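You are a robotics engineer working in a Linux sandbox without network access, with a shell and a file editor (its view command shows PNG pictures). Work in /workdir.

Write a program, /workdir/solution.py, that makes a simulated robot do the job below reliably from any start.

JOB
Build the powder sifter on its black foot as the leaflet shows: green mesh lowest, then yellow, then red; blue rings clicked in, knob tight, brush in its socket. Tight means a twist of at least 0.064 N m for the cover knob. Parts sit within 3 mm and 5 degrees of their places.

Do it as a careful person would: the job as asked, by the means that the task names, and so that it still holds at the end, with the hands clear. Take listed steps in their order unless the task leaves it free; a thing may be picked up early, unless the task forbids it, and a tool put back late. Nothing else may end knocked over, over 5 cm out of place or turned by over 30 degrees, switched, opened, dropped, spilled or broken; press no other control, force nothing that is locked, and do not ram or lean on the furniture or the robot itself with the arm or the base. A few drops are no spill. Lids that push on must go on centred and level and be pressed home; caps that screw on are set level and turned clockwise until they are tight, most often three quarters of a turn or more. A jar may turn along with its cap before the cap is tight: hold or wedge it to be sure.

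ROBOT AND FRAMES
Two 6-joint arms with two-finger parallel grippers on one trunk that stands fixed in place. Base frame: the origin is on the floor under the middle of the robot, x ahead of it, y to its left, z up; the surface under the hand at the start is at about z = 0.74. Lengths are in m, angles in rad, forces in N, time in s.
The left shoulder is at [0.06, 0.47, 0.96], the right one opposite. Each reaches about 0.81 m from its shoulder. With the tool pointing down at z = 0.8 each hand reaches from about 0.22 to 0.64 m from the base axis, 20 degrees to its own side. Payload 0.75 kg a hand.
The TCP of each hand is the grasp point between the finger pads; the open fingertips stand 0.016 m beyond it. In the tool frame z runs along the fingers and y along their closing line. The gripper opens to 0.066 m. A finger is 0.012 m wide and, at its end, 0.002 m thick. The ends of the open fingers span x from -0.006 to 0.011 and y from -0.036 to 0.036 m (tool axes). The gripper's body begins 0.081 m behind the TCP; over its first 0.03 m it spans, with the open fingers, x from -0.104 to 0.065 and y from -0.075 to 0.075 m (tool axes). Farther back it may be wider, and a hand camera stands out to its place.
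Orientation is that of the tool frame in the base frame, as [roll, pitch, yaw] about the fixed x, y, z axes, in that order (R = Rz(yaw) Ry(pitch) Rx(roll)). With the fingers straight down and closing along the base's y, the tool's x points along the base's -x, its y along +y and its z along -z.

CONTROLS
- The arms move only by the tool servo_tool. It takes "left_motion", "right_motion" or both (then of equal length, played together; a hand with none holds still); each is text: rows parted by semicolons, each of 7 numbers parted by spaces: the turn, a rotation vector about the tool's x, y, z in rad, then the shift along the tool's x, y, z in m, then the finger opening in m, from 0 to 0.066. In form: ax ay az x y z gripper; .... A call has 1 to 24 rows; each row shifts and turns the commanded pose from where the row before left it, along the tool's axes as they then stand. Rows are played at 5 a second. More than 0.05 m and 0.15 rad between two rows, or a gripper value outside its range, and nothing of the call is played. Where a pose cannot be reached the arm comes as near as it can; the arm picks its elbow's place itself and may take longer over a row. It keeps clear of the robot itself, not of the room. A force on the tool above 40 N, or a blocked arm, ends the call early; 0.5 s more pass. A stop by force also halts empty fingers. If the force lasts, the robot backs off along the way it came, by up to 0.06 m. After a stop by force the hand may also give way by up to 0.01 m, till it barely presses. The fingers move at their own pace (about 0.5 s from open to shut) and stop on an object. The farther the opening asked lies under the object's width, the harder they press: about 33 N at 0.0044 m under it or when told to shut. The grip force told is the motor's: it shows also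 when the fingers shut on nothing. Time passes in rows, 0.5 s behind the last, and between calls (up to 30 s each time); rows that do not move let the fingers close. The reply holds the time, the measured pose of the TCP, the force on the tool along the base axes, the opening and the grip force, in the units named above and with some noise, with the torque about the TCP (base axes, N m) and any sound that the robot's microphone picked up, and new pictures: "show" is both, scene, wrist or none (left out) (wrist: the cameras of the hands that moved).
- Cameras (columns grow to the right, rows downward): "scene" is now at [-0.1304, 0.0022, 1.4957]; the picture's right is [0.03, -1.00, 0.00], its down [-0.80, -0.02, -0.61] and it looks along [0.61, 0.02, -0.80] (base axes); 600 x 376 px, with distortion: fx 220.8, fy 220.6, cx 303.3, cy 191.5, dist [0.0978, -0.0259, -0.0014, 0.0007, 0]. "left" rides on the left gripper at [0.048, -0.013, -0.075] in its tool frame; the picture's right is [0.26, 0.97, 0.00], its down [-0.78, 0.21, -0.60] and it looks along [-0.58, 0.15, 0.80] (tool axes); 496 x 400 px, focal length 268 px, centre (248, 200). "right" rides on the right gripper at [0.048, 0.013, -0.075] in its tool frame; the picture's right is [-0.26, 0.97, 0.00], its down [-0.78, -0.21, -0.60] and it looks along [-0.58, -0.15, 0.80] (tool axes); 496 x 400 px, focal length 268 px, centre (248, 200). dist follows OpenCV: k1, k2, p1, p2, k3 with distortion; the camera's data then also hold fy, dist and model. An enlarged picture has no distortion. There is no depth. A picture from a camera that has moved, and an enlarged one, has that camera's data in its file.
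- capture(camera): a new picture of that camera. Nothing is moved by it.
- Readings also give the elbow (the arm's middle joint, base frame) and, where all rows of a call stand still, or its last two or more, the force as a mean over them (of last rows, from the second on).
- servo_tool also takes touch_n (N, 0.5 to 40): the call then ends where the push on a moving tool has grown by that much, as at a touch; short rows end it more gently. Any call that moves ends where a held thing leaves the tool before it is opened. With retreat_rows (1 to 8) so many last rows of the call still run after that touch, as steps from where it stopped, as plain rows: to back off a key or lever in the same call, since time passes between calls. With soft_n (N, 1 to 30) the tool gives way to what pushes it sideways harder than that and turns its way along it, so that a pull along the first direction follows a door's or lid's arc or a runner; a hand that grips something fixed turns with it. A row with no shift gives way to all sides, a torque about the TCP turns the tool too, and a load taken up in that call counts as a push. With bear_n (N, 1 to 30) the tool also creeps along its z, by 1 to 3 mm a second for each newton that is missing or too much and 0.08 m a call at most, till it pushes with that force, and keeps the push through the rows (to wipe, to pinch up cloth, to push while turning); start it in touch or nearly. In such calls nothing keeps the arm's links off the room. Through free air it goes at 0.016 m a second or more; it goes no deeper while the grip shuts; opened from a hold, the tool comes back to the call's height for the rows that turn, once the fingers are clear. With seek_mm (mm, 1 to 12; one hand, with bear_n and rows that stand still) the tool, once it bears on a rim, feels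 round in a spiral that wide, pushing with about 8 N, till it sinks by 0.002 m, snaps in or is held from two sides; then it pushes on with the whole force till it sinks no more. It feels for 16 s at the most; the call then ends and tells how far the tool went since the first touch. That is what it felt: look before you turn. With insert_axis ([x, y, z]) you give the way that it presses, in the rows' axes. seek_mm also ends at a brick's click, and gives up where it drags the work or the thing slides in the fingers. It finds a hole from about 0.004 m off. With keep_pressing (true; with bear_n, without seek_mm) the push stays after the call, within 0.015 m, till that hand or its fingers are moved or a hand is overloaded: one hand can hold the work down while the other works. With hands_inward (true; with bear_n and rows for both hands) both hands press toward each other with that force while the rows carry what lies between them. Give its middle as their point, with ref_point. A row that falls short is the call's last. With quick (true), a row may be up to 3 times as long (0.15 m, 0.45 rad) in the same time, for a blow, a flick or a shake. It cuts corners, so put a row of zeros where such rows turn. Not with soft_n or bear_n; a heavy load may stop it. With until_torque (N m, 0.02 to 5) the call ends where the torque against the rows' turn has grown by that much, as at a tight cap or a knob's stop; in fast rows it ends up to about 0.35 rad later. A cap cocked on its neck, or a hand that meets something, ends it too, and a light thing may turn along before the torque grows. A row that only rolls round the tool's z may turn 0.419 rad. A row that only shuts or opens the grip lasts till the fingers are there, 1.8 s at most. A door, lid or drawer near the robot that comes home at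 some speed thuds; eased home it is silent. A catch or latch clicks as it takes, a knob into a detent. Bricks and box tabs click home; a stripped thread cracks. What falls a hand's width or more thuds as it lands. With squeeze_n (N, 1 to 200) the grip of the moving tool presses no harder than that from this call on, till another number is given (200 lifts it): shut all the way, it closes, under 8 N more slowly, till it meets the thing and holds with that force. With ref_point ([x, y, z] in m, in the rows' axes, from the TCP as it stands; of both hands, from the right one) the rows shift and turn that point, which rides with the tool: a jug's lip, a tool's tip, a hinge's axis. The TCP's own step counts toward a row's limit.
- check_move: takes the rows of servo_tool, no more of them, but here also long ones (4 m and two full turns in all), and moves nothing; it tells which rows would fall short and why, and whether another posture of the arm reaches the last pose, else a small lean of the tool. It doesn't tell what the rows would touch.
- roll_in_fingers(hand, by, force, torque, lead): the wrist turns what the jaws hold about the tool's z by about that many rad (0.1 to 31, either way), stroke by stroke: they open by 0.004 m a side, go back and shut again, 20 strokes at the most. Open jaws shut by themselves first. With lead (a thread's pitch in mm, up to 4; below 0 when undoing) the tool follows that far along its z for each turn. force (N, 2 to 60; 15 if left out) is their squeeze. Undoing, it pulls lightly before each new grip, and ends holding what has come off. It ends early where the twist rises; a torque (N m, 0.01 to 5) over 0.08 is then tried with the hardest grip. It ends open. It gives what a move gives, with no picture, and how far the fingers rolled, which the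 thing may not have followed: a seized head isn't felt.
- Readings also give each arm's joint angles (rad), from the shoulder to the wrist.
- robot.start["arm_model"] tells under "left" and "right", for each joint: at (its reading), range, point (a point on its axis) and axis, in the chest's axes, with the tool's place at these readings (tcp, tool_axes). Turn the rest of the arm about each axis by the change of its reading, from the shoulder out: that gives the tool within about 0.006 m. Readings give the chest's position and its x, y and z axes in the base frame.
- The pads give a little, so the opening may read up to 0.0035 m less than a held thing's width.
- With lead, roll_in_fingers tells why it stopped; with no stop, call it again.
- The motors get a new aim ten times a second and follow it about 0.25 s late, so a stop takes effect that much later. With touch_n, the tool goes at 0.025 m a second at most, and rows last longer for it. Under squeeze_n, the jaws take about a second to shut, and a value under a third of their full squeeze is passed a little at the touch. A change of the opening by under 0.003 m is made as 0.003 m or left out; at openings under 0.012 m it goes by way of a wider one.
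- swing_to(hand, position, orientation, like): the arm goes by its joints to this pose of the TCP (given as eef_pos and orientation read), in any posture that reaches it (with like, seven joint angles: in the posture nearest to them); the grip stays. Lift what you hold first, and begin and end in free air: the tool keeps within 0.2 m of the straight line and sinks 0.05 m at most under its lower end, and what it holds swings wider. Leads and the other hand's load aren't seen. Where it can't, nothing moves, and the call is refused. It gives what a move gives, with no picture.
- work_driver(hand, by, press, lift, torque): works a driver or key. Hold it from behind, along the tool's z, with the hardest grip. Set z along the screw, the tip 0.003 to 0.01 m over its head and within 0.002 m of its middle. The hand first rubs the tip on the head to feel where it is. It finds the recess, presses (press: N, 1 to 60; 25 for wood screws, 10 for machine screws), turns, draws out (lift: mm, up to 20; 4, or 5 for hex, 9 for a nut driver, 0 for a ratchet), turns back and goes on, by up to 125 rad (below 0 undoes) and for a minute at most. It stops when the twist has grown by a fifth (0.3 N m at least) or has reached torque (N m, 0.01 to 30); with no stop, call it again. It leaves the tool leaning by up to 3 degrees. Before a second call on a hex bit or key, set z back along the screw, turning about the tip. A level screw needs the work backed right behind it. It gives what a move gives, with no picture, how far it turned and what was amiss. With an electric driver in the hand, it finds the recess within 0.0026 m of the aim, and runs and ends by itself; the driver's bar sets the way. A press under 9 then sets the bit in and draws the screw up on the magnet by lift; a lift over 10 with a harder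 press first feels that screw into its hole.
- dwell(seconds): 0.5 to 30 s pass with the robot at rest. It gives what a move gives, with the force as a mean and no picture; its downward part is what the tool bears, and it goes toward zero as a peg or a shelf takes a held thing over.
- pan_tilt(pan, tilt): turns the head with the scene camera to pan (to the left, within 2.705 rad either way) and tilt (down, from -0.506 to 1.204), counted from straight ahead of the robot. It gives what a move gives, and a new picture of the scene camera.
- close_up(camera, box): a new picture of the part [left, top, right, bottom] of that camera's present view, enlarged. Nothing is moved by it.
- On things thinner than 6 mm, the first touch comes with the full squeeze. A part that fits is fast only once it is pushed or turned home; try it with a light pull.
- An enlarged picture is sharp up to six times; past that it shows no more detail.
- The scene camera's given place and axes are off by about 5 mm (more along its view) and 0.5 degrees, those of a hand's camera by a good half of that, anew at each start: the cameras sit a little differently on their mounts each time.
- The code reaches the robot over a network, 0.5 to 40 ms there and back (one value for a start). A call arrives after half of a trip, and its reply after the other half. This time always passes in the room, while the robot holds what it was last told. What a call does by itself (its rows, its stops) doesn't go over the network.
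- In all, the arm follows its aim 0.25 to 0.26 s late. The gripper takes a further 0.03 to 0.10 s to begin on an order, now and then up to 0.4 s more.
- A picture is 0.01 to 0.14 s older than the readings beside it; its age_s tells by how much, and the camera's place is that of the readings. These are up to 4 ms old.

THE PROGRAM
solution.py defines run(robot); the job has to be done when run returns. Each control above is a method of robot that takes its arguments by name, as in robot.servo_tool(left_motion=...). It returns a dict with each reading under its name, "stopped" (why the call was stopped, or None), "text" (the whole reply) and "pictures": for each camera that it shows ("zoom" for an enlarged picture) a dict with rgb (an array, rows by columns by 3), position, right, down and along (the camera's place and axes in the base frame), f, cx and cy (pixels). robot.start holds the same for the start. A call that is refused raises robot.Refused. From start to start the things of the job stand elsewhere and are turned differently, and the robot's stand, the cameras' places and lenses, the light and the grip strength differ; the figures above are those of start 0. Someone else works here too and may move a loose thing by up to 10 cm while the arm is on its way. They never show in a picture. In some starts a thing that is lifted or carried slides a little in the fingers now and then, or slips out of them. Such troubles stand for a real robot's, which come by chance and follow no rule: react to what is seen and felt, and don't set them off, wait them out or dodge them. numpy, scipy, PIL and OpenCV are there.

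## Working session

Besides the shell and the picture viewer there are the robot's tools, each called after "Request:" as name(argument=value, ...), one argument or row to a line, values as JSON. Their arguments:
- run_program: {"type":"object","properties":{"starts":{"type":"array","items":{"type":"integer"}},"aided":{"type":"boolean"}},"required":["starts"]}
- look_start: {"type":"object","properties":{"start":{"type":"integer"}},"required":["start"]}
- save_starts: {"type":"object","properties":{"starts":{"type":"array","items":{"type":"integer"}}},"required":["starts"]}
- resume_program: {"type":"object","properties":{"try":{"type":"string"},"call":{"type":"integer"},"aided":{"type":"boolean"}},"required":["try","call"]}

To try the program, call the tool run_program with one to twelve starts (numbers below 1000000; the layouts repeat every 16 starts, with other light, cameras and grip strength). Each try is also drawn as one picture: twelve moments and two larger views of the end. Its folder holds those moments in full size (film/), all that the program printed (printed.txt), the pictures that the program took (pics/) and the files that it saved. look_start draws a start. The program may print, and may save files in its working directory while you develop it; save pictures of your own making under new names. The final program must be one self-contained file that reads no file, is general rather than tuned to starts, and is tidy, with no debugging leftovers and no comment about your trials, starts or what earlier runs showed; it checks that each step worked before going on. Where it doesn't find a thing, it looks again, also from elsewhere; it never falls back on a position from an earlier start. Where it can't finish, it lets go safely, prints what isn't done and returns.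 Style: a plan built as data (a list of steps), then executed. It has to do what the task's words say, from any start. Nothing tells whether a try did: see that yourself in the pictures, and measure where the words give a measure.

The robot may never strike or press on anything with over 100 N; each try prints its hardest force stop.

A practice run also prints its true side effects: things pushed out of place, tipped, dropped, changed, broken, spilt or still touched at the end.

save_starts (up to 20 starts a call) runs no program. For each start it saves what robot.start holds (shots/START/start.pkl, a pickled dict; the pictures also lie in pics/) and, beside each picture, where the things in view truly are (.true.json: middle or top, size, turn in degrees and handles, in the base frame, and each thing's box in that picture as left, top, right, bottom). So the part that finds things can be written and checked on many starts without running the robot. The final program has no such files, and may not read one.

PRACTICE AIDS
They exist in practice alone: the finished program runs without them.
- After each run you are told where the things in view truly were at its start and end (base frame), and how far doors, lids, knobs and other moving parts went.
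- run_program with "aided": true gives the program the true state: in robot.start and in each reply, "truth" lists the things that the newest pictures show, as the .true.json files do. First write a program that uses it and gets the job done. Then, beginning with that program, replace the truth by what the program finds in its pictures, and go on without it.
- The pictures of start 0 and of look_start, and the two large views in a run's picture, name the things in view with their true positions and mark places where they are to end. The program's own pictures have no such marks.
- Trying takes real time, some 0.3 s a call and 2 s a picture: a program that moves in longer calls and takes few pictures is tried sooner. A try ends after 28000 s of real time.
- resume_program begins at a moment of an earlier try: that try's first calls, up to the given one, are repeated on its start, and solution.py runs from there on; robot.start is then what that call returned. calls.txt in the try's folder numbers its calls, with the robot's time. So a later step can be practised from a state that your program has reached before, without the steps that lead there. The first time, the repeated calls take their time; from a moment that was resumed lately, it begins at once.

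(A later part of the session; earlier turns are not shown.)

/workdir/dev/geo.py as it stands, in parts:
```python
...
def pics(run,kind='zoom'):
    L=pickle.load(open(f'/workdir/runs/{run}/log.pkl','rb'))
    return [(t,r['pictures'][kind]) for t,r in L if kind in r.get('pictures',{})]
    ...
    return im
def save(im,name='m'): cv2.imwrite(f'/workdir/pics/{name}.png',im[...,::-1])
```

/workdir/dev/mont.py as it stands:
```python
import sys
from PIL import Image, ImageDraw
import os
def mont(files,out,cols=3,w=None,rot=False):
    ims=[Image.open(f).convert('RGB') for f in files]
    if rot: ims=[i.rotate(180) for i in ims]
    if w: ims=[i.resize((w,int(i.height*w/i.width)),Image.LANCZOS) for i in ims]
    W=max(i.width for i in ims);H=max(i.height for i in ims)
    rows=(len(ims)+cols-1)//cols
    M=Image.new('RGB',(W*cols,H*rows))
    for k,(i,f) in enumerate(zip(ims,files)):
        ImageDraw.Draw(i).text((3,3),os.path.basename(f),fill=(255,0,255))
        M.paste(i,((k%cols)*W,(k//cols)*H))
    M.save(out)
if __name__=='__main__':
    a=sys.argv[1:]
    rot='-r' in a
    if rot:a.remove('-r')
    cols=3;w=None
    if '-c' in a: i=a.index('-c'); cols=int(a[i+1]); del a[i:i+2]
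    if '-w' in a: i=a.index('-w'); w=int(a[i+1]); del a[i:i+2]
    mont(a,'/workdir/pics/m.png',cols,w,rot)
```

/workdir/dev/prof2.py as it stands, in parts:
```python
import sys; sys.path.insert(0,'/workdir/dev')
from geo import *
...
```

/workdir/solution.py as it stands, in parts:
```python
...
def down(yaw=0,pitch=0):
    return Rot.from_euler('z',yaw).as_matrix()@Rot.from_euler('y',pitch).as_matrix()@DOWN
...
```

```bash
mkdir -p /workdir/dev/src; cd /workdir
cat > dev/src/a_head.py <<'EOF'
"""Builds the powder sifter on its foot, part by part, as the leaflet shows.

Every part is a solid of revolution, so its pose is found by fitting its rims
to the edges in a picture.  One hand carries a part while the camera of the
other watches it against the stack.  Lengths are in m and angles in rad, but
for the part drawings, which are in mm.
"""
import cv2
import numpy as np
from scipy.spatial.transform import Rotation

MM = 0.001
DEG = np.pi / 180
UP = np.array([0.0, 0.0, 1.0])
BOARD = 0.752           # height of the board that the parts lie on
TABLE = 0.740
WIDE = 0.066            # widest opening of the fingers
OTHER = {'left': 'right', 'right': 'left'}


class Setback(Exception):
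    """A move or a check did not turn out as it should."""


# ---------------------------------------------------------------- geometry

def norm(v):
    return float(np.linalg.norm(v))


def unit(v):
    v = np.asarray(v, float)
    return v / (np.linalg.norm(v, axis=-1, keepdims=True) + 1e-12)


def turn(rotvec):
    return Rotation.from_rotvec(np.asarray(rotvec, float)).as_matrix()


def rotvec(matrix):
    return Rotation.from_matrix(matrix).as_rotvec()


def swing_between(a, b):
    """The shortest turn that takes the direction a to b, as a rotation vector."""
    c = np.cross(a, b)
    return unit(c) * np.arctan2(norm(c), np.dot(a, b))


def heading(azimuth):
    return np.array([np.cos(azimuth), np.sin(azimuth), 0.0])


def azimuth_of(v):
    return float(np.arctan2(v[1], v[0]))


def wrap(angle):
    return (angle + np.pi) % (2 * np.pi) - np.pi


def about(axis, angle):
    c, s = np.cos(angle), np.sin(angle)
    i, j = (axis + 1) % 3, (axis + 2) % 3
    m = np.eye(3)
    m[i, i], m[i, j], m[j, i], m[j, j] = c, -s, s, c
    return m


def tool_axes(azimuth, lean):
    """Axes of a tool that closes level and leans from straight down towards the azimuth."""
    return about(2, azimuth) @ about(1, -lean) @ np.diag([-1.0, 1.0, -1.0])


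class Pose:
    """A place p and axes R.  For a part, p is the middle of its underside and z its axis."""

    def __init__(self, p, R=None):
        self.p = np.array(p, float)
        self.R = np.eye(3) if R is None else np.array(R, float)

    @classmethod
    def standing(cls, p, axis):
        return cls(p, turn(swing_between(UP, unit(axis))))

    @property
    def axis(self):
        return self.R[:, 2]

    @property
    def tilt(self):
        return float(np.arccos(np.clip(self.R[2, 2], -1, 1)))

    def __mul__(self, other):
        return Pose(self.out(other.p), self.R @ other.R)

    def inverse(self):
        return Pose(-self.p @ self.R, self.R.T)

    def out(self, points):
        return np.asarray(points) @ self.R.T + self.p

    def into(self, points):
        return (np.asarray(points) - self.p) @ self.R

    def shifted(self, by):
        return Pose(self.p + by, self.R)

    def raised(self, by):
        return self.shifted(self.axis * by)

    def turned(self, by, centre):
        m = turn(by)
        return Pose(centre + m @ (self.p - centre), m @ self.R)

    def towards(self, other, share):
        return Pose(self.p + share * (other.p - self.p),
                    self.R @ turn(share * rotvec(self.R.T @ other.R)))

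EOF
cat > dev/src/c_vision.py <<'EOF'

# ------------------------------------------------------------------ vision

class View:
    """A picture with its camera, whose x runs right, y down and z along the line of sight."""

    def __init__(self, picture, correction=None):
        self.rgb = picture['rgb']
        self.size = np.array(self.rgb.shape[1::-1])
        axes = np.column_stack([picture[k] for k in ('right', 'down', 'along')])
        self.pose = Pose(picture['position'], Rotation.from_matrix(axes).as_matrix())
        if correction is not None:
            self.pose = self.pose * correction
        self.f = np.array([picture['f'], picture.get('fy', picture['f'])])
        self.centre = np.array([picture['cx'], picture['cy']]) - 0.5
        self.dist = np.array(picture.get('dist', np.zeros(5)), float)
        self.blinds = []
        self._tones = None

    @property
    def tones(self):
        """The picture in square-root brightness, which evens out the grain."""
        if self._tones is None:
            self._tones = cv2.GaussianBlur(np.sqrt(self.rgb.astype(np.float32) / 255), (0, 0), 0.7)
        return self._tones

    def project(self, points):
        local = self.pose.into(points)
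        xy = local[..., :2] / np.maximum(local[..., 2:], 1e-3)
        if self.dist.any():
            k1, k2, p1, p2, k3 = self.dist
            x, y = xy[..., 0], xy[..., 1]
            r2 = np.minimum(x * x + y * y, 2.6)
            gain = 1 + r2 * (k1 + r2 * (k2 + r2 * k3))
            xy = np.stack([x * gain + 2 * p1 * x * y + p2 * (r2 + 2 * x * x),
                           y * gain + p1 * (r2 + 2 * y * y) + 2 * p2 * x * y], -1)
        return xy * self.f + self.centre

    def on_level(self, pixel, z):
        """The point at height z that shows at the pixel; for pictures with no distortion."""
        ray = self.pose.R @ np.append((np.asarray(pixel) - self.centre) / self.f, 1.0)
        return self.pose.p + ray * (z - self.pose.p[2]) / ray[2]

    def scale(self, point):
        """Pixels for each metre at the point."""
        return self.f[0] / max(self.pose.into(point)[2], 0.03)

    def holds(self, pixels, margin=2):
        return np.all((pixels >= margin) & (pixels <= self.size - 1 - margin), axis=-1)


def sample(image, pixels):
    """Values of the image at any array of fractional pixels."""
    flat = pixels.reshape(-1, 2).astype(np.float32)
    padded = np.concatenate([flat, np.zeros((-len(flat) % 1024, 2), np.float32)]).reshape(-1, 1024, 2)
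    values = cv2.remap(image, padded, None, cv2.INTER_LINEAR, borderMode=cv2.BORDER_REPLICATE)
    return values.reshape((-1,) + image.shape[2:])[:len(flat)].reshape(pixels.shape[:-1] + image.shape[2:])


def hidden_by(shape, pose, points, eye):
    """Which of the points the shape hides from the eye."""
    start = pose.into(points)
    ray = unit(pose.into(eye) - start)
    rise = np.where(abs(ray[:, 2]) < 1e-6, 1e-6, ray[:, 2])
    a = (ray[:, :2] ** 2).sum(1) + 1e-12
    b = (ray[:, :2] * start[:, :2]).sum(1)
    c = (start[:, :2] ** 2).sum(1)
    hidden = np.zeros(len(points), bool)
    for inner, outer, low, high in shape.tubes + np.array([0.25, -0.25, 0.15, -0.15]) * MM:
        ends = np.sort([(low - start[:, 2]) / rise, (high - start[:, 2]) / rise], axis=0)
        first, last = np.maximum(ends[0], 0.6 * MM), ends[1]
        nearest, at_first, at_last = (a * t * t + 2 * b * t + c
                                      for t in (np.clip(-b / a, first, np.maximum(first, last)), first, last))
        hidden |= (last > first) & (nearest < outer ** 2) & (np.maximum(at_first, at_last) > inner ** 2)
    return hidden


def outline(shape, pose, view, hiders=()):
    """Points on the edges that the view shows of the shape: places, directions, edge numbers."""
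    spacing = max(5.0 / view.scale(pose.p), 0.35 * MM)
    points, ways, numbers = [], [], []
    for number, (r, z) in enumerate(shape.rims):
        angle = np.linspace(0, 2 * np.pi, int(np.clip(2 * np.pi * r / spacing, 16, 130)), endpoint=False)
        cos, sin = np.cos(angle), np.sin(angle)
        points.append(np.column_stack([r * cos, r * sin, z + 0 * cos]))
        ways.append(np.column_stack([-sin, cos, 0 * cos]))
        numbers.append(np.full(len(angle), number))
    eye = pose.into(view.pose.p)
    for number, (r, low, high) in enumerate(shape.walls, len(shape.rims)):
        if norm(eye[:2]) > 1.1 * r:
            z = np.linspace(low, high, int(np.clip((high - low) / spacing, 2, 24)) + 2)[1:-1]
            for side in (-1, 1):
                points.append(r * heading(azimuth_of(eye) + side * np.arccos(r / norm(eye[:2]))) + z[:, None] * UP)
                ways.append(np.tile(UP, (len(z), 1)))
                numbers.append(np.full(len(z), number))
    points, ways, numbers = pose.out(np.vstack(points)), np.vstack(ways) @ pose.R.T, np.concatenate(numbers)
    pixels = view.project(points)
    seen = view.holds(pixels, 3) & (view.pose.into(points)[:, 2] > 0.015)
    for body, place in [(shape, pose), *hiders]:
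        seen &= ~hidden_by(body, place, points, view.pose.p)
    for blind in view.blinds:
        edges = np.roll(blind, -1, axis=0) - blind
        offsets = pixels[:, None] - blind
        sides = edges[:, 0] * offsets[..., 1] - edges[:, 1] * offsets[..., 0]
        seen &= ~((sides > 0).all(1) | (sides < 0).all(1))
    return points[seen], ways[seen], numbers[seen]


class EdgeSearch:
    """The edges found across a shape's outline, and how a change of pose would shift that outline.

    A change is five numbers: a shift, and turns about the base's x and y through the shape's middle.
    """
    KEPT = 6

    def __init__(self, shape, pose, view, hiders, spread):
        points, ways, self.numbers = outline(shape, pose, view, hiders)
        if len(points) < 15:
            raise Setback('the %s is out of sight' % shape.name)
        self.middle = pose.raised(shape.middle).p
        self.pixels = view.project(points)
        along = unit(view.project(points + 1e-5 * ways) - self.pixels)
        self.across = np.column_stack([along[:, 1], -along[:, 0]])
        pull = np.column_stack([((view.project(points + 1e-5 * e) - self.pixels) * self.across).sum(1) / 1e-5
                                for e in np.eye(3)])
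        self.slopes = np.hstack([pull, np.cross(points - self.middle, pull)[:, :2]])
        self.reach = float(np.clip(2.2 * np.percentile(np.linalg.norm(self.slopes * spread, axis=1), 75), 4, 70))
        steps = np.arange(-np.ceil(self.reach) - 1, np.ceil(self.reach) + 1.1, 0.5)
        lines = self.pixels[:, None] + steps[:, None] * self.across[:, None]
        strips = np.stack([sample(view.tones, lines + t * along[:, None]) for t in (-2.4, -0.8, 0.8, 2.4)])
        rises = strips[:, :, 2:] - strips[:, :, :-2]
        mean = rises.mean(0)
        power = np.linalg.norm(mean, axis=-1)
        clutter = np.linalg.norm(rises - mean, axis=-1).mean(0)
        peak = (power[:, 1:-1] > power[:, :-2]) & (power[:, 1:-1] >= power[:, 2:]) & view.holds(lines[:, 2:-2])
        floor = max(2.0 * np.percentile(power, 40), 0.003)
        clean = np.maximum(power - 0.7 * clutter - 0.4 * floor, 0)[:, 1:-1]
        strength = np.where(peak, clean / (clean + 1.5 * floor), 0)
        best = np.argsort(-strength, axis=1)[:, :self.KEPT]
        before, at, after = (np.take_along_axis(power, best + k, 1) for k in range(3))
        self.found = steps[best + 2] + 0.25 * np.clip((before - after) / np.minimum(before - 2 * at + after, -1e-9), -1, 1)
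        self.strength = np.take_along_axis(strength, best, 1)

    def agreement(self, changes, blur):
        """For each change and point, the support by the best edge and the pixels that are missing to it."""
        gaps = self.found - (changes @ self.slopes.T)[..., None]
        support = self.strength * np.exp(-0.5 * (gaps / blur) ** 2)
        best = support.argmax(-1)[..., None]
        return np.take_along_axis(support, best, -1)[..., 0], np.take_along_axis(gaps, best, -1)[..., 0]

    def screen(self, changes, blur):
        """The summed support of very many changes, by table."""
        steps = np.arange(-self.reach - 2, self.reach + 2)
        table = (self.strength[..., None] * np.exp(-0.5 * ((self.found[..., None] - steps) / blur) ** 2)).max(1)
        every = slice(None, None, max(1, len(table) // 220))
        index = np.clip(np.rint(changes @ self.slopes[every].T - steps[0]), 0, len(steps) - 1).astype(int)
        return table[every][np.arange(index.shape[1]), index].sum(1)

    def settle(self, changes, blurs, wanted, spread):
        """Draws each change to the edges near it, and weakly to the wanted change."""
        for blur in blurs:
            weights, gaps = self.agreement(changes, blur)
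            weights = weights / (2.0 * blur) ** 2
            normal = (weights[:, None, :] * self.slopes.T) @ self.slopes + np.diag(spread ** -2.0)
            pulls = (weights * gaps) @ self.slopes + (wanted - changes) / spread ** 2
            changes = changes + np.linalg.solve(normal, pulls[..., None])[..., 0]
        return changes, normal


class Fit:
    """A fitted pose with the share of its outline that edges bear out and its likely error."""

    def __init__(self, pose, score, count, error):
        self.pose, self.score, self.count, self.error = pose, score, count, error


def fit(shape, guess, view, shift, tilt, hiders=()):
    """Finds the shape near the guess, which may be off by about that shift and tilt."""
    spread = np.concatenate([np.broadcast_to(shift, 3), [tilt, tilt]]).astype(float)
    random = np.random.default_rng(0)
    first = guess.raised(shape.middle).p
    pose, tolerance = guess, spread
    for round_number in range(4):
        search = EdgeSearch(shape, pose, view, hiders, tolerance)
        wanted = np.concatenate([first - search.middle, swing_between(pose.axis, guess.axis)[:2]])
        changes, coarse = np.zeros((1, 5)), 1.0
        if round_number < 2:
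            coarse = max(search.reach / 14, 1.2)
            changes = random.normal(size=(9000, 5)) * tolerance * random.uniform(0.4, 1.15, (9000, 1))
            changes = changes[np.argsort(-search.screen(changes, coarse))[:48]]
            changes[-1] = 0
        changes, normals = search.settle(changes, np.geomspace(coarse * 1.2, 0.6, 10), wanted, spread)
        support = search.agreement(changes, 0.8)[0]
        best = np.argmax(support.sum(1) - 0.6 * (((changes - wanted) / spread) ** 2).sum(1))
        pose = pose.turned(np.append(changes[best, 3:], 0), search.middle).shifted(changes[best, :3])
        tolerance = np.minimum(spread, np.array([2 * MM] * 3 + [2 * DEG] * 2)) * (1.0 if round_number == 0 else 0.15)
    error = np.sqrt(np.diag(np.linalg.inv(normals[best])))
    result = Fit(pose, float(support[best].mean()), support.shape[1], error)
    result.search = search  #DBG
    record_fit(shape, guess, view, shift, tilt, hiders, result)  #DBG
    return result

EOF
cat > dev/src/b_parts.py <<'EOF'

# ------------------------------------------------------------------- parts

class Shape:
    """The drawing of a round part, in mm above its underside.

    tubes (inner radius, outer radius, low, high) are its bulk, rims (radius, height) the circles
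    that show as edges, and walls (radius, low, high) the cylinders whose sides show.
    """

    def __init__(self, name, tubes, rims, walls=(), middle=None):
        self.name = name
        self.tubes = np.array(tubes, float) * MM
        self.rims = np.array(rims, float).reshape(-1, 2) * MM
        self.walls = np.array(walls, float).reshape(-1, 3) * MM
        self.radius = self.tubes[:, 1].max()
        self.height = self.tubes[:, 3].max()
        self.middle = self.height if middle is None else middle * MM


PAN = Shape('pan', [(47.7, 50, 2, 36), (0, 50, 0, 3)], [(50, 36), (47.7, 36), (50, 2)], [(50, 3, 35)])
FRAME = Shape('frame', [(47.3, 50, 25, 37), (43, 50, 7, 25), (43, 46.3, 0, 7)],
              [(50, 37), (47.7, 37), (43, 25), (46.6, 25), (43, 0)], [(50, 8, 36)])
RING = Shape('ring', [(47.3, 51.5, 11.5, 19), (43, 51.5, 7, 11.5), (43, 46.3, 0, 7)],
             [(51.5, 19), (47.9, 19), (43, 11.5), (46.7, 11.5), (43, 0)], [(51.5, 9, 19)])
MESH = Shape('mesh', [(38.3, 46.5, 0, 3), (0, 11.8, 0, 3), (0, 5.8, 3, 22)],
             [(46.5, 3), (38.3, 3), (11.8, 3), (4.4, 22), (5.8, 20)], [(5.8, 4, 20)], middle=3)
SWEEPER = Shape('sweeper', [(6.2, 10, 0, 14)], [(10, 14), (6.2, 13), (10, 0)], [(10, 1, 13)])
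COVER = Shape('cover', [(0, 51, 6, 9), (43, 46.3, 0, 6), (0, 8, 9, 20), (0, 3, 20, 34)],
              [(51, 9), (8, 9), (8, 20), (2, 34)], [(8, 10, 20), (3, 21, 33)], middle=9)
KNOB = Shape('knob', [(0, 12.5, 0, 14.5), (0, 10, 14.5, 18)], [(10, 18), (12.6, 14.5), (12.6, 0)], [(12.6, 1, 14)])

EOF
cat > dev/src/d_arm.py <<'EOF'

# -------------------------------------------------------------------- arms

class Kinematics:
    """An arm with a waist, a shoulder, an elbow and a wrist of three crossing axes."""
    FLANGE = np.array([[0.0, 0, 1], [0, 1, 0], [-1, 0, 0]])

    def __init__(self, model, chest):
        at, points = np.array(model['at']), np.array(model['point']) + chest
        self.shoulder, elbow, wrist = points[[1, 3, 5]]
        self.upper, self.fore = norm(elbow - self.shoulder), norm(wrist - elbow)
        self.tool = norm(np.array(model['tcp']) + chest - wrist)
        self.sense = np.sign(model['axis'][0][2])
        forward = heading(self.sense * at[0])
        self.crank = np.arctan2((elbow - self.shoulder) @ forward, (elbow - self.shoulder)[2]) - at[1]
        self.limits = np.delete(np.array(model['range']), 2, axis=0)

    def forward(self, q):
        waist = about(2, self.sense * q[0])
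        fore = waist @ about(1, q[1] + q[2] - np.pi / 2)
        R = fore @ about(0, self.sense * q[3]) @ about(1, q[4]) @ about(0, self.sense * q[5]) @ self.FLANGE
        elbow = self.shoulder + self.upper * (waist @ about(1, q[1] + self.crank))[:, 2]
        return Pose(elbow + self.fore * fore[:, 0] + self.tool * R[:, 2], R)

    def stretch(self, pose):
        """How much farther the wrist could be from the shoulder."""
        return self.upper + self.fore - norm(pose.p - self.tool * pose.axis - self.shoulder)

    def joints(self, pose, near=None):
        """Joint angles for the pose, with the forearm rolled least or most like near; None if there are none."""
        line = pose.p - self.tool * pose.axis - self.shoulder
        length = norm(line)
        if not 0.1 < length < self.upper + self.fore:
            return None
        drop = np.arctan2(norm(line[:2]), line[2])
        upper = drop - np.arccos((self.upper ** 2 + length ** 2 - self.fore ** 2) / (2 * self.upper * length))
        fore = drop + np.arccos((self.fore ** 2 + length ** 2 - self.upper ** 2) / (2 * self.fore * length))
        m = (about(2, azimuth_of(line)) @ about(1, fore - np.pi / 2)).T @ pose.R @ self.FLANGE.T
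        roll, pitch, spin = np.arctan2(m[1, 0], -m[2, 0]), np.arccos(np.clip(m[0, 0], -1, 1)), np.arctan2(m[0, 1], m[0, 2])
        if abs(wrap(roll - (0 if near is None else self.sense * near[3]))) > np.pi / 2:
            roll, pitch, spin = wrap(roll + np.pi), -pitch, wrap(spin + np.pi)
        q = np.array([self.sense * azimuth_of(line), upper - self.crank, fore - upper + self.crank,
                      self.sense * roll, pitch, self.sense * spin])
        return q if np.all((q > self.limits[:, 0] + 0.03) & (q < self.limits[:, 1] - 0.03)) else None


class Arm:
    """One arm.  It keeps track of its aim, the commanded pose, which the soft joints trail."""
    SLACK = np.array([0.014, 0.022, 0.024, 0.03, 0.03, 0.03])   # joint travel that outruns friction and play

    def __init__(self, rig, side):
        self.rig, self.side = rig, side
        self.model = Kinematics(rig.reading['arm_model'][side], np.array(rig.reading['chest position']))
        self.aim = None
        self.opening = WIDE
        self.lens = Pose(np.zeros(3))       # the camera's true mount against its stated one

    def read(self, name):
        return np.array(self.rig.reading['%s_%s' % (self.side, name)])

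    @property
    def pose(self):
        return Pose(self.read('eef_pos'), Rotation.from_euler('xyz', self.read('orientation')).as_matrix())

    @property
    def joints(self):
        return np.delete(self.read('joint angles'), 2)

    @property
    def width(self):
        return float(self.read('width'))

    def against_sag(self, pose):
        """The aim at which the arm comes to rest at about this pose."""
        q = self.model.joints(pose, self.joints)
        if q is None:
            raise Setback('out of reach')
        return self.model.forward(q - self.sag(q))

    def sag(self, q):
        upper, fore = np.sin(q[1] + self.model.crank), np.sin(q[1] + q[2])
        pose = self.model.forward(q)
        tool = pose.axis @ heading(self.model.sense * q[0])
        return np.array([0, 0.0075 * upper + 0.005 * fore + 0.002 * tool, 0.012 * fore + 0.004 * tool, 0, 0.008 * tool, 0])

    def swing(self, aim):
        """Goes by the joints to the aim, through free air."""
        q = self.model.joints(aim)
        if q is None:
            raise Setback('out of reach')
        stopped = self.rig.call('swing_to', hand=self.side, position=aim.p.tolist(),
                                orientation=Rotation.from_matrix(aim.R).as_euler('xyz').tolist(),
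                                like=np.insert(q, 2, 0).tolist())
        self.aim = self.pose if stopped else aim
        record_arm(self, 'swing')  #DBG
        if stopped:
            raise Setback('the %s arm was stopped on its way' % self.side)

    def follow(self, aims, opening=None, **options):
        """Plays one row for each aim; tells whether the call ended early."""
        openings = np.broadcast_to(self.opening if opening is None else opening, len(aims))
        for first in range(0, len(aims), 24):
            rows = []
            for aim, width in zip(aims[first:first + 24], openings[first:]):
                step = self.aim.inverse() * aim
                rows.append(' '.join('%.6f' % v for v in (*rotvec(step.R), *step.p, width)))
                self.aim, self.opening = aim, float(width)
            stopped = self.rig.call('servo_tool', **{self.side + '_motion': '; '.join(rows)}, **options)
            record_arm(self, 'servo')  #DBG
            if stopped:
                self.aim = self.pose
                return stopped
        return None

    def line(self, start, end, step=0.04):
        count = max(norm(end.p - start.p) / step, norm(rotvec(start.R.T @ end.R)) / 0.13, 1)
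        return [start.towards(end, share) for share in np.linspace(0, 1, int(np.ceil(count - 1e-6)) + 1)[1:]]

    def glide(self, *aims, step=0.04, opening=None, **options):
        """Goes in straight lines through the aims."""
        path = []
        for start, end in zip((self.aim,) + aims, aims):
            path += self.line(start, end, step)
        if self.follow(path, opening, **options):
            raise Setback('the %s arm was stopped on its way' % self.side)

    def come_down_to(self, aim, opening=None):
        """Ends at the aim with every joint having last turned as it does in a descent.

        Friction and play then always lie on the same side, so that small changes of the aim
        are followed exactly, and so is a further descent.
        """
        q = self.model.joints(aim, self.joints)
        above = self.model.joints(aim.shifted(0.012 * UP), q)
        if q is None or above is None:
            raise Setback('out of reach')
        way = np.where(abs(above - q) > 0.002, np.sign(above - q), [1, -1, 1, 1, 1, 1])
        back = self.model.forward(above + way * np.maximum(self.SLACK - 0.5 * abs(above - q), 0))
        back = back.shifted(UP * max(0, aim.p[2] + 0.012 - back.p[2]))
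        high = self.model.forward(above)
        path = self.line(self.aim, back, 0.03) + [back] + self.line(back, high, 0.03) + self.line(high, aim, 0.006)
        if self.follow(path, opening):
            raise Setback('the %s arm was stopped on its way' % self.side)

    def grip(self, opening, rows=3, **options):
        return self.follow([self.aim] * rows, opening, **options)


class Rig:
    """The robot: its newest readings, its arms and its cameras."""

    def __init__(self, robot):
        self.robot = robot
        self.reading = dict(robot.start)
        self.arms = {side: Arm(self, side) for side in OTHER}
        self.cameras = {name: robot.start['pictures'][name] for name in ('scene', 'left', 'right')}
        self.mounts = {side: arm.pose.inverse() * View(self.cameras[side]).pose for side, arm in self.arms.items()}
        self.sounds = ''

    def call(self, control, **arguments):
        """Uses a control and returns why it was stopped, if it was."""
        try:
            reply = getattr(self.robot, control)(**arguments)
        except self.robot.Refused as refusal:
            raise Setback('%s was refused: %s' % (control, refusal))
        self.reading.update(reply)
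        self.cameras.update({k: v for k, v in reply['pictures'].items() if k != 'zoom'})
        return reply['stopped']

    def overview(self, camera):
        """Where the camera looks now, without taking a picture."""
        view = View(self.cameras[camera])
        if camera in self.arms:
            view.pose = self.arms[camera].pose * self.mounts[camera] * self.arms[camera].lens
        return view

    def look(self, camera, points=None):
        """A new picture, enlarged to just hold the points if there are any."""
        arm = self.arms.get(camera)
        whole = self.overview(camera)
        zoom = 1.0
        if points is not None:
            pixels = np.clip(whole.project(np.asarray(points)), 0, whole.size)
            zoom = min(1 / max((np.ptp(pixels, axis=0) / whole.size).max(), 1e-3), 6.0)
        if zoom < 1.15:
            self.call('capture', camera=camera)
        else:
            half = whole.size / zoom / 2
            middle = np.clip((pixels.min(0) + pixels.max(0)) / 2, half, whole.size - half)
            self.call('close_up', camera=camera, box=np.concatenate([middle - half, middle + half]).round(1).tolist())
        view = View(self.reading['pictures'][camera if zoom < 1.15 else 'zoom'], arm and arm.lens)
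        record_view(self, camera, view)  #DBG
        return view


def around(pose, radius, low=0.0, high=0.0):
    """Points that enclose a cylinder about the pose's axis."""
    return pose.out([radius * heading(a) + z * UP for a in np.arange(12) * np.pi / 6 for z in (low, high)])

EOF
cat > dev/dbg.py <<'EOF'

import pickle, time
np.set_printoptions(precision=4, suppress=True, linewidth=220)
REC = dict(views=[], fits=[], arm=[], calls=[])
STATE = dict(n=0, t=0, on=False, truth={})
def log(*a):
    if STATE['on']:
        with open('log.txt', 'a') as f:
            print('[%d %.0fs]' % (STATE['n'], STATE['t']), *a, file=f)
def pp(p): return (p.p.copy(), p.R.copy())
def record_view(rig, camera, view):
    if not STATE['on']: return
    view.id = len(REC['views'])
    cv2.imwrite('v%03d.png' % view.id, view.rgb[..., ::-1])
    REC['views'].append(dict(camera=camera, call=STATE['n'], pose=pp(view.pose), f=view.f, centre=view.centre, dist=view.dist, view=view,
        arms={s: (pp(a.pose), a.joints, a.width) for s, a in rig.arms.items()}, truth=rig.reading.get('truth')))
def record_fit(shape, guess, view, shift, tilt, hiders, r):
    if not STATE['on']: return
    REC['fits'].append(dict(shape=shape.name, guess=pp(guess), view=getattr(view, 'id', -1), shift=shift, tilt=tilt, hiders=[(s.name, pp(p)) for s, p in hiders], pose=pp(r.pose), score=r.score))
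    log('   fit#%d v%d %s' % (len(REC['fits']) - 1, getattr(view, 'id', -1), shape.name), 'p', np.round(r.pose.p, 4), 'd', np.round((r.pose.p - guess.p) * 1e3, 1), 'ax', np.round(r.pose.axis[:2] / DEG, 1), 'sc %.2f n %d' % (r.score, r.count), 'err %.2f %.2f' % (norm(r.error[:3]) * 1e3, norm(r.error[3:]) / DEG))
def record_arm(arm, kind):
    if not STATE['on']: return
    REC['arm'].append(dict(side=arm.side, kind=kind, call=STATE['n'], aim=pp(arm.aim), qa=arm.model.joints(arm.aim, arm.joints), q=arm.joints, pose=pp(arm.pose), force=arm.read('wrist_force'), torque=arm.read('ft_torque'), width=arm.width, stopped=arm.rig.reading['stopped']))
class Spy:
    def __init__(s, robot):
        s._r = robot; s.start = robot.start; s.Refused = robot.Refused; STATE['on'] = True
    def __getattr__(s, name):
        def f(**k):
            STATE['n'] += 1
            try: r = getattr(s._r, name)(**k)
            except s.Refused as e:
                log('REFUSED', name, e); raise
            STATE['t'] = r.get('t', STATE['t'])
            extra = [l for l in r['text'].split('\n') if not l.startswith(('t:', 'left_', 'right_', 'chest', 'head pan', 'stops so far')) and 'joints allow' not in l]
            if extra and name not in ('capture', 'close_up'): log('   TEXT', name, extra)
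            for o in r.get('truth') or []: pass
            REC['calls'].append((name, k, {a: b for a, b in r.items() if a not in ('pictures', 'text')}))
            return r
        return f
def dump():
    for v in REC['views']:
        if 'view' in v: v['blinds'] = v.pop('view').blinds
    pickle.dump(REC, open('rec.pkl', 'wb'))
def spied(main):
    def run(robot):
        t = time.time()
        try: main(Spy(robot))
        except Exception:
            import traceback; log(traceback.format_exc()); print(traceback.format_exc()[-600:])
        finally:
            log('real time %.0f' % (time.time() - t)); dump()
    return run
EOF
cat > dev/build.py <<'EOF'
"""build.py final | dev [experiment.py] | lib"""
import sys,glob
def text(mode,extra=None):
    s=''.join(open(f).read() for f in sorted(glob.glob('/workdir/dev/src/*.py')))
    if mode=='final':
        return ''.join(l for l in s.splitlines(True) if '#DBG' not in l).rstrip()+'\n'
    s+=open('/workdir/dev/dbg.py').read()
    if extra: s+=open(extra).read()
    if mode=='dev': s+='\nrun = spied(run)\n'
    return s
if __name__=='__main__':
    open('/workdir/solution.py','w').write(text(*sys.argv[1:]))
EOF
cat > dev/lib.py <<'EOF'
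import sys; sys.path.insert(0,'/workdir/dev')
import build as _b
exec(compile(_b.text('lib'),'lib_src','exec'))
def load(run):
    return pickle.load(open(f'/workdir/runs/{run}/rec.pkl','rb'))
def getview(run,rec,i):
    d=rec['views'][i]; v=View.__new__(View); v.rgb=cv2.imread(f'/workdir/runs/{run}/v%03d.png'%i)[...,::-1].copy(); v.size=np.array(v.rgb.shape[1::-1])
    v.pose=Pose(*d['pose']); v.f=d['f']; v.centre=d['centre']; v.dist=d['dist']; v.blinds=d.get('blinds',[]); v._tones=None; v.camera=d['camera']; v.id=i
    return v
def draw(view,items,k=1,hiders=(),label=None,gamma=1.0):
    im=cv2.resize(view.rgb,None,fx=k,fy=k,interpolation=cv2.INTER_CUBIC)
    if gamma!=1: im=(255*(im/255.)**gamma).astype(np.uint8)
    for j,(shape,pose) in enumerate(items):
        for u in view.project(outline(shape,pose,view,hiders)[0]):
            x,y=int(round((u[0]+.5)*k-.5)),int(round((u[1]+.5)*k-.5))
            im[max(y,0):y+2,max(x,0):x+2]=[(255,0,255),(0,255,255),(255,255,0),(0,255,0)][j%4]
    for b in view.blinds: cv2.polylines(im,[np.int32(np.clip(b,-3000,3000)*k)],True,(255,128,0))
    if getattr(view,'camera','hand')!='scene': im=im[::-1,::-1].copy()
    if label: cv2.putText(im,label,(4,14),0,0.5,(0,255,0),1)
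    return im
def sheet(ims,cols=4,name='m'):
    H=max(i.shape[0] for i in ims);W=max(i.shape[1] for i in ims)
    M=np.zeros((H*((len(ims)+cols-1)//cols),W*min(cols,len(ims)),3),np.uint8)
    for k,i in enumerate(ims): M[k//cols*H:k//cols*H+i.shape[0],k%cols*W:k%cols*W+i.shape[1]]=i
    cv2.imwrite(f'/workdir/pics/{name}.png',M[...,::-1])
EOF
cat > dev/t1.py <<'EOF'
from lib import *
import geo
s=pickle.load(open('/workdir/shots/3/start.pkl','rb'))
class R: start=s
rig=Rig(R)
for a in rig.arms.values():
    m=a.model; print(m.upper,m.fore,m.tool,m.crank, m.forward(a.joints).p-a.pose.p, rotvec(m.forward(a.joints).R.T@a.pose.R), m.joints(a.pose)-a.joints, rig.mounts[a.side].p)
A=geo.pics('004_start0');B=geo.pics('005_start0')
jobs=[(RING,A[0][1],[.55,-.245]),(RING,B[0][1],[.54,-.235]),(MESH,A[4][1],[.307,-.358]),(MESH,A[5][1],[.292,-.212]),(FRAME,A[6][1],[.33,.153]),(PAN,A[7][1],[.55,.025]),(COVER,A[8][1],[.55,.153]),
(FRAME,B[7][1],[.33,.281]),(PAN,B[9][1],[.55,.025]),(COVER,B[8][1],[.55,.153]),(SWEEPER,A[2][1],[.44,-.273]),(SWEEPER,B[3][1],[.44,-.273]),(KNOB,A[3][1],[.468,-.418]),(KNOB,B[2][1],[.468,-.418])]
ims=[]
for sh,c,xy in jobs:
    v=View(c); g=Pose([*xy,BOARD]); t=time.time(); r=fit(sh,g,v,5*MM,3*DEG)
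    print(sh.name,'%.2fs'%(time.time()-t),(r.pose.p-g.p)*1e3,r.pose.axis[:2]/DEG,'%.2f'%r.score,r.count,r.error[:3]*1e3,r.error[3:]/DEG); ims.append(draw(v,[(sh,r.pose)]))
sheet(ims)
EOF
cd dev; python3 t1.py
```

```text
0.3058621421490407 0.29999456661746393 0.19971745041432917 0.19607079007477973 [-0.0002 -0.0003 -0.    ] [-0.0009 -0.0007 -0.0004] [-0.0004 -0.0001  0.0001 -0.0011  0.0003  0.0001] [ 0.0486 -0.013  -0.0742]
0.30585109121924026 0.3000155162654091 0.19972526129661192 0.19591148495630828 [ 0.0001 -0.0002 -0.0007] [-0.0006 -0.0016 -0.0006] [ 0.0009 -0.0003 -0.0018 -0.0011  0.0009  0.0001] [ 0.0487  0.0129 -0.0748]
ring 0.17s [3.0353 0.5284 1.9692] [-1.9693  2.1635] 0.52 598 [0.0421 0.0467 0.117 ] [0.1277 0.1338]
ring 0.13s [-0.2233  2.5578  4.8617] [-1.5427  1.3518] 0.51 416 [0.2956 0.0677 0.1476] [0.0632 0.0652]
mesh 0.10s [ 0.5504 -0.6378  3.0012] [-2.3345  1.8388] 0.45 350 [0.0727 0.0472 0.1724] [0.2018 0.2082]
mesh 0.09s [1.1656 6.9967 2.7534] [-2.7458  0.8356] 0.50 350 [0.0846 0.042  0.1753] [0.1958 0.1966]
frame 0.11s [-3.4298 -0.1197  3.0154] [-1.1102 -0.8671] 0.49 617 [0.0358 0.0417 0.1123] [0.108  0.1146]
pan 0.09s [-5.5198  2.5991  5.2813] [-1.3105 -1.1538] 0.51 344 [0.0806 0.0596 0.1462] [0.1532 0.117 ]
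cover 0.06s [-6.3587  4.4532  4.139 ] [-0.914  -1.3882] 0.39 218 [0.1917 0.058  0.3695] [0.1967 0.2846]
frame 0.10s [-8.9133 -2.5135 -4.318 ] [-0.4557 -0.5516] 0.48 454 [0.1559 0.057  0.0727] [0.0526 0.0476]
pan 0.10s [-7.3143  1.5252 -2.4683] [-1.192  -1.1566] 0.56 332 [0.1104 0.0655 0.0649] [0.0562 0.0526]
cover 0.07s [-7.6126 -0.3513 -2.4489] [-1.0347 -1.4806] 0.42 214 [0.1548 0.0748 0.1263] [0.0945 0.1251]
sweeper 0.05s [-2.0904 -5.239   6.2159] [-5.2141  0.8302] 0.30 169 [0.2685 0.0842 0.5812] [0.4851 0.8738]
sweeper 0.06s [-4.4477 -6.6706  8.3385] [-1.5602  1.958 ] 0.50 198 [0.172  0.0672 0.1867] [0.3246 0.3433]
knob 0.07s [ 0.7732 -4.3062  2.9761] [-1.6807  2.8134] 0.44 230 [0.1418 0.052  0.2819] [0.2891 0.3715]
knob 0.09s [-4.0225  0.1704  5.1424] [3.9    2.2655] 0.21 307 [0.1589 0.0691 0.163 ] [0.3085 0.3178]
```

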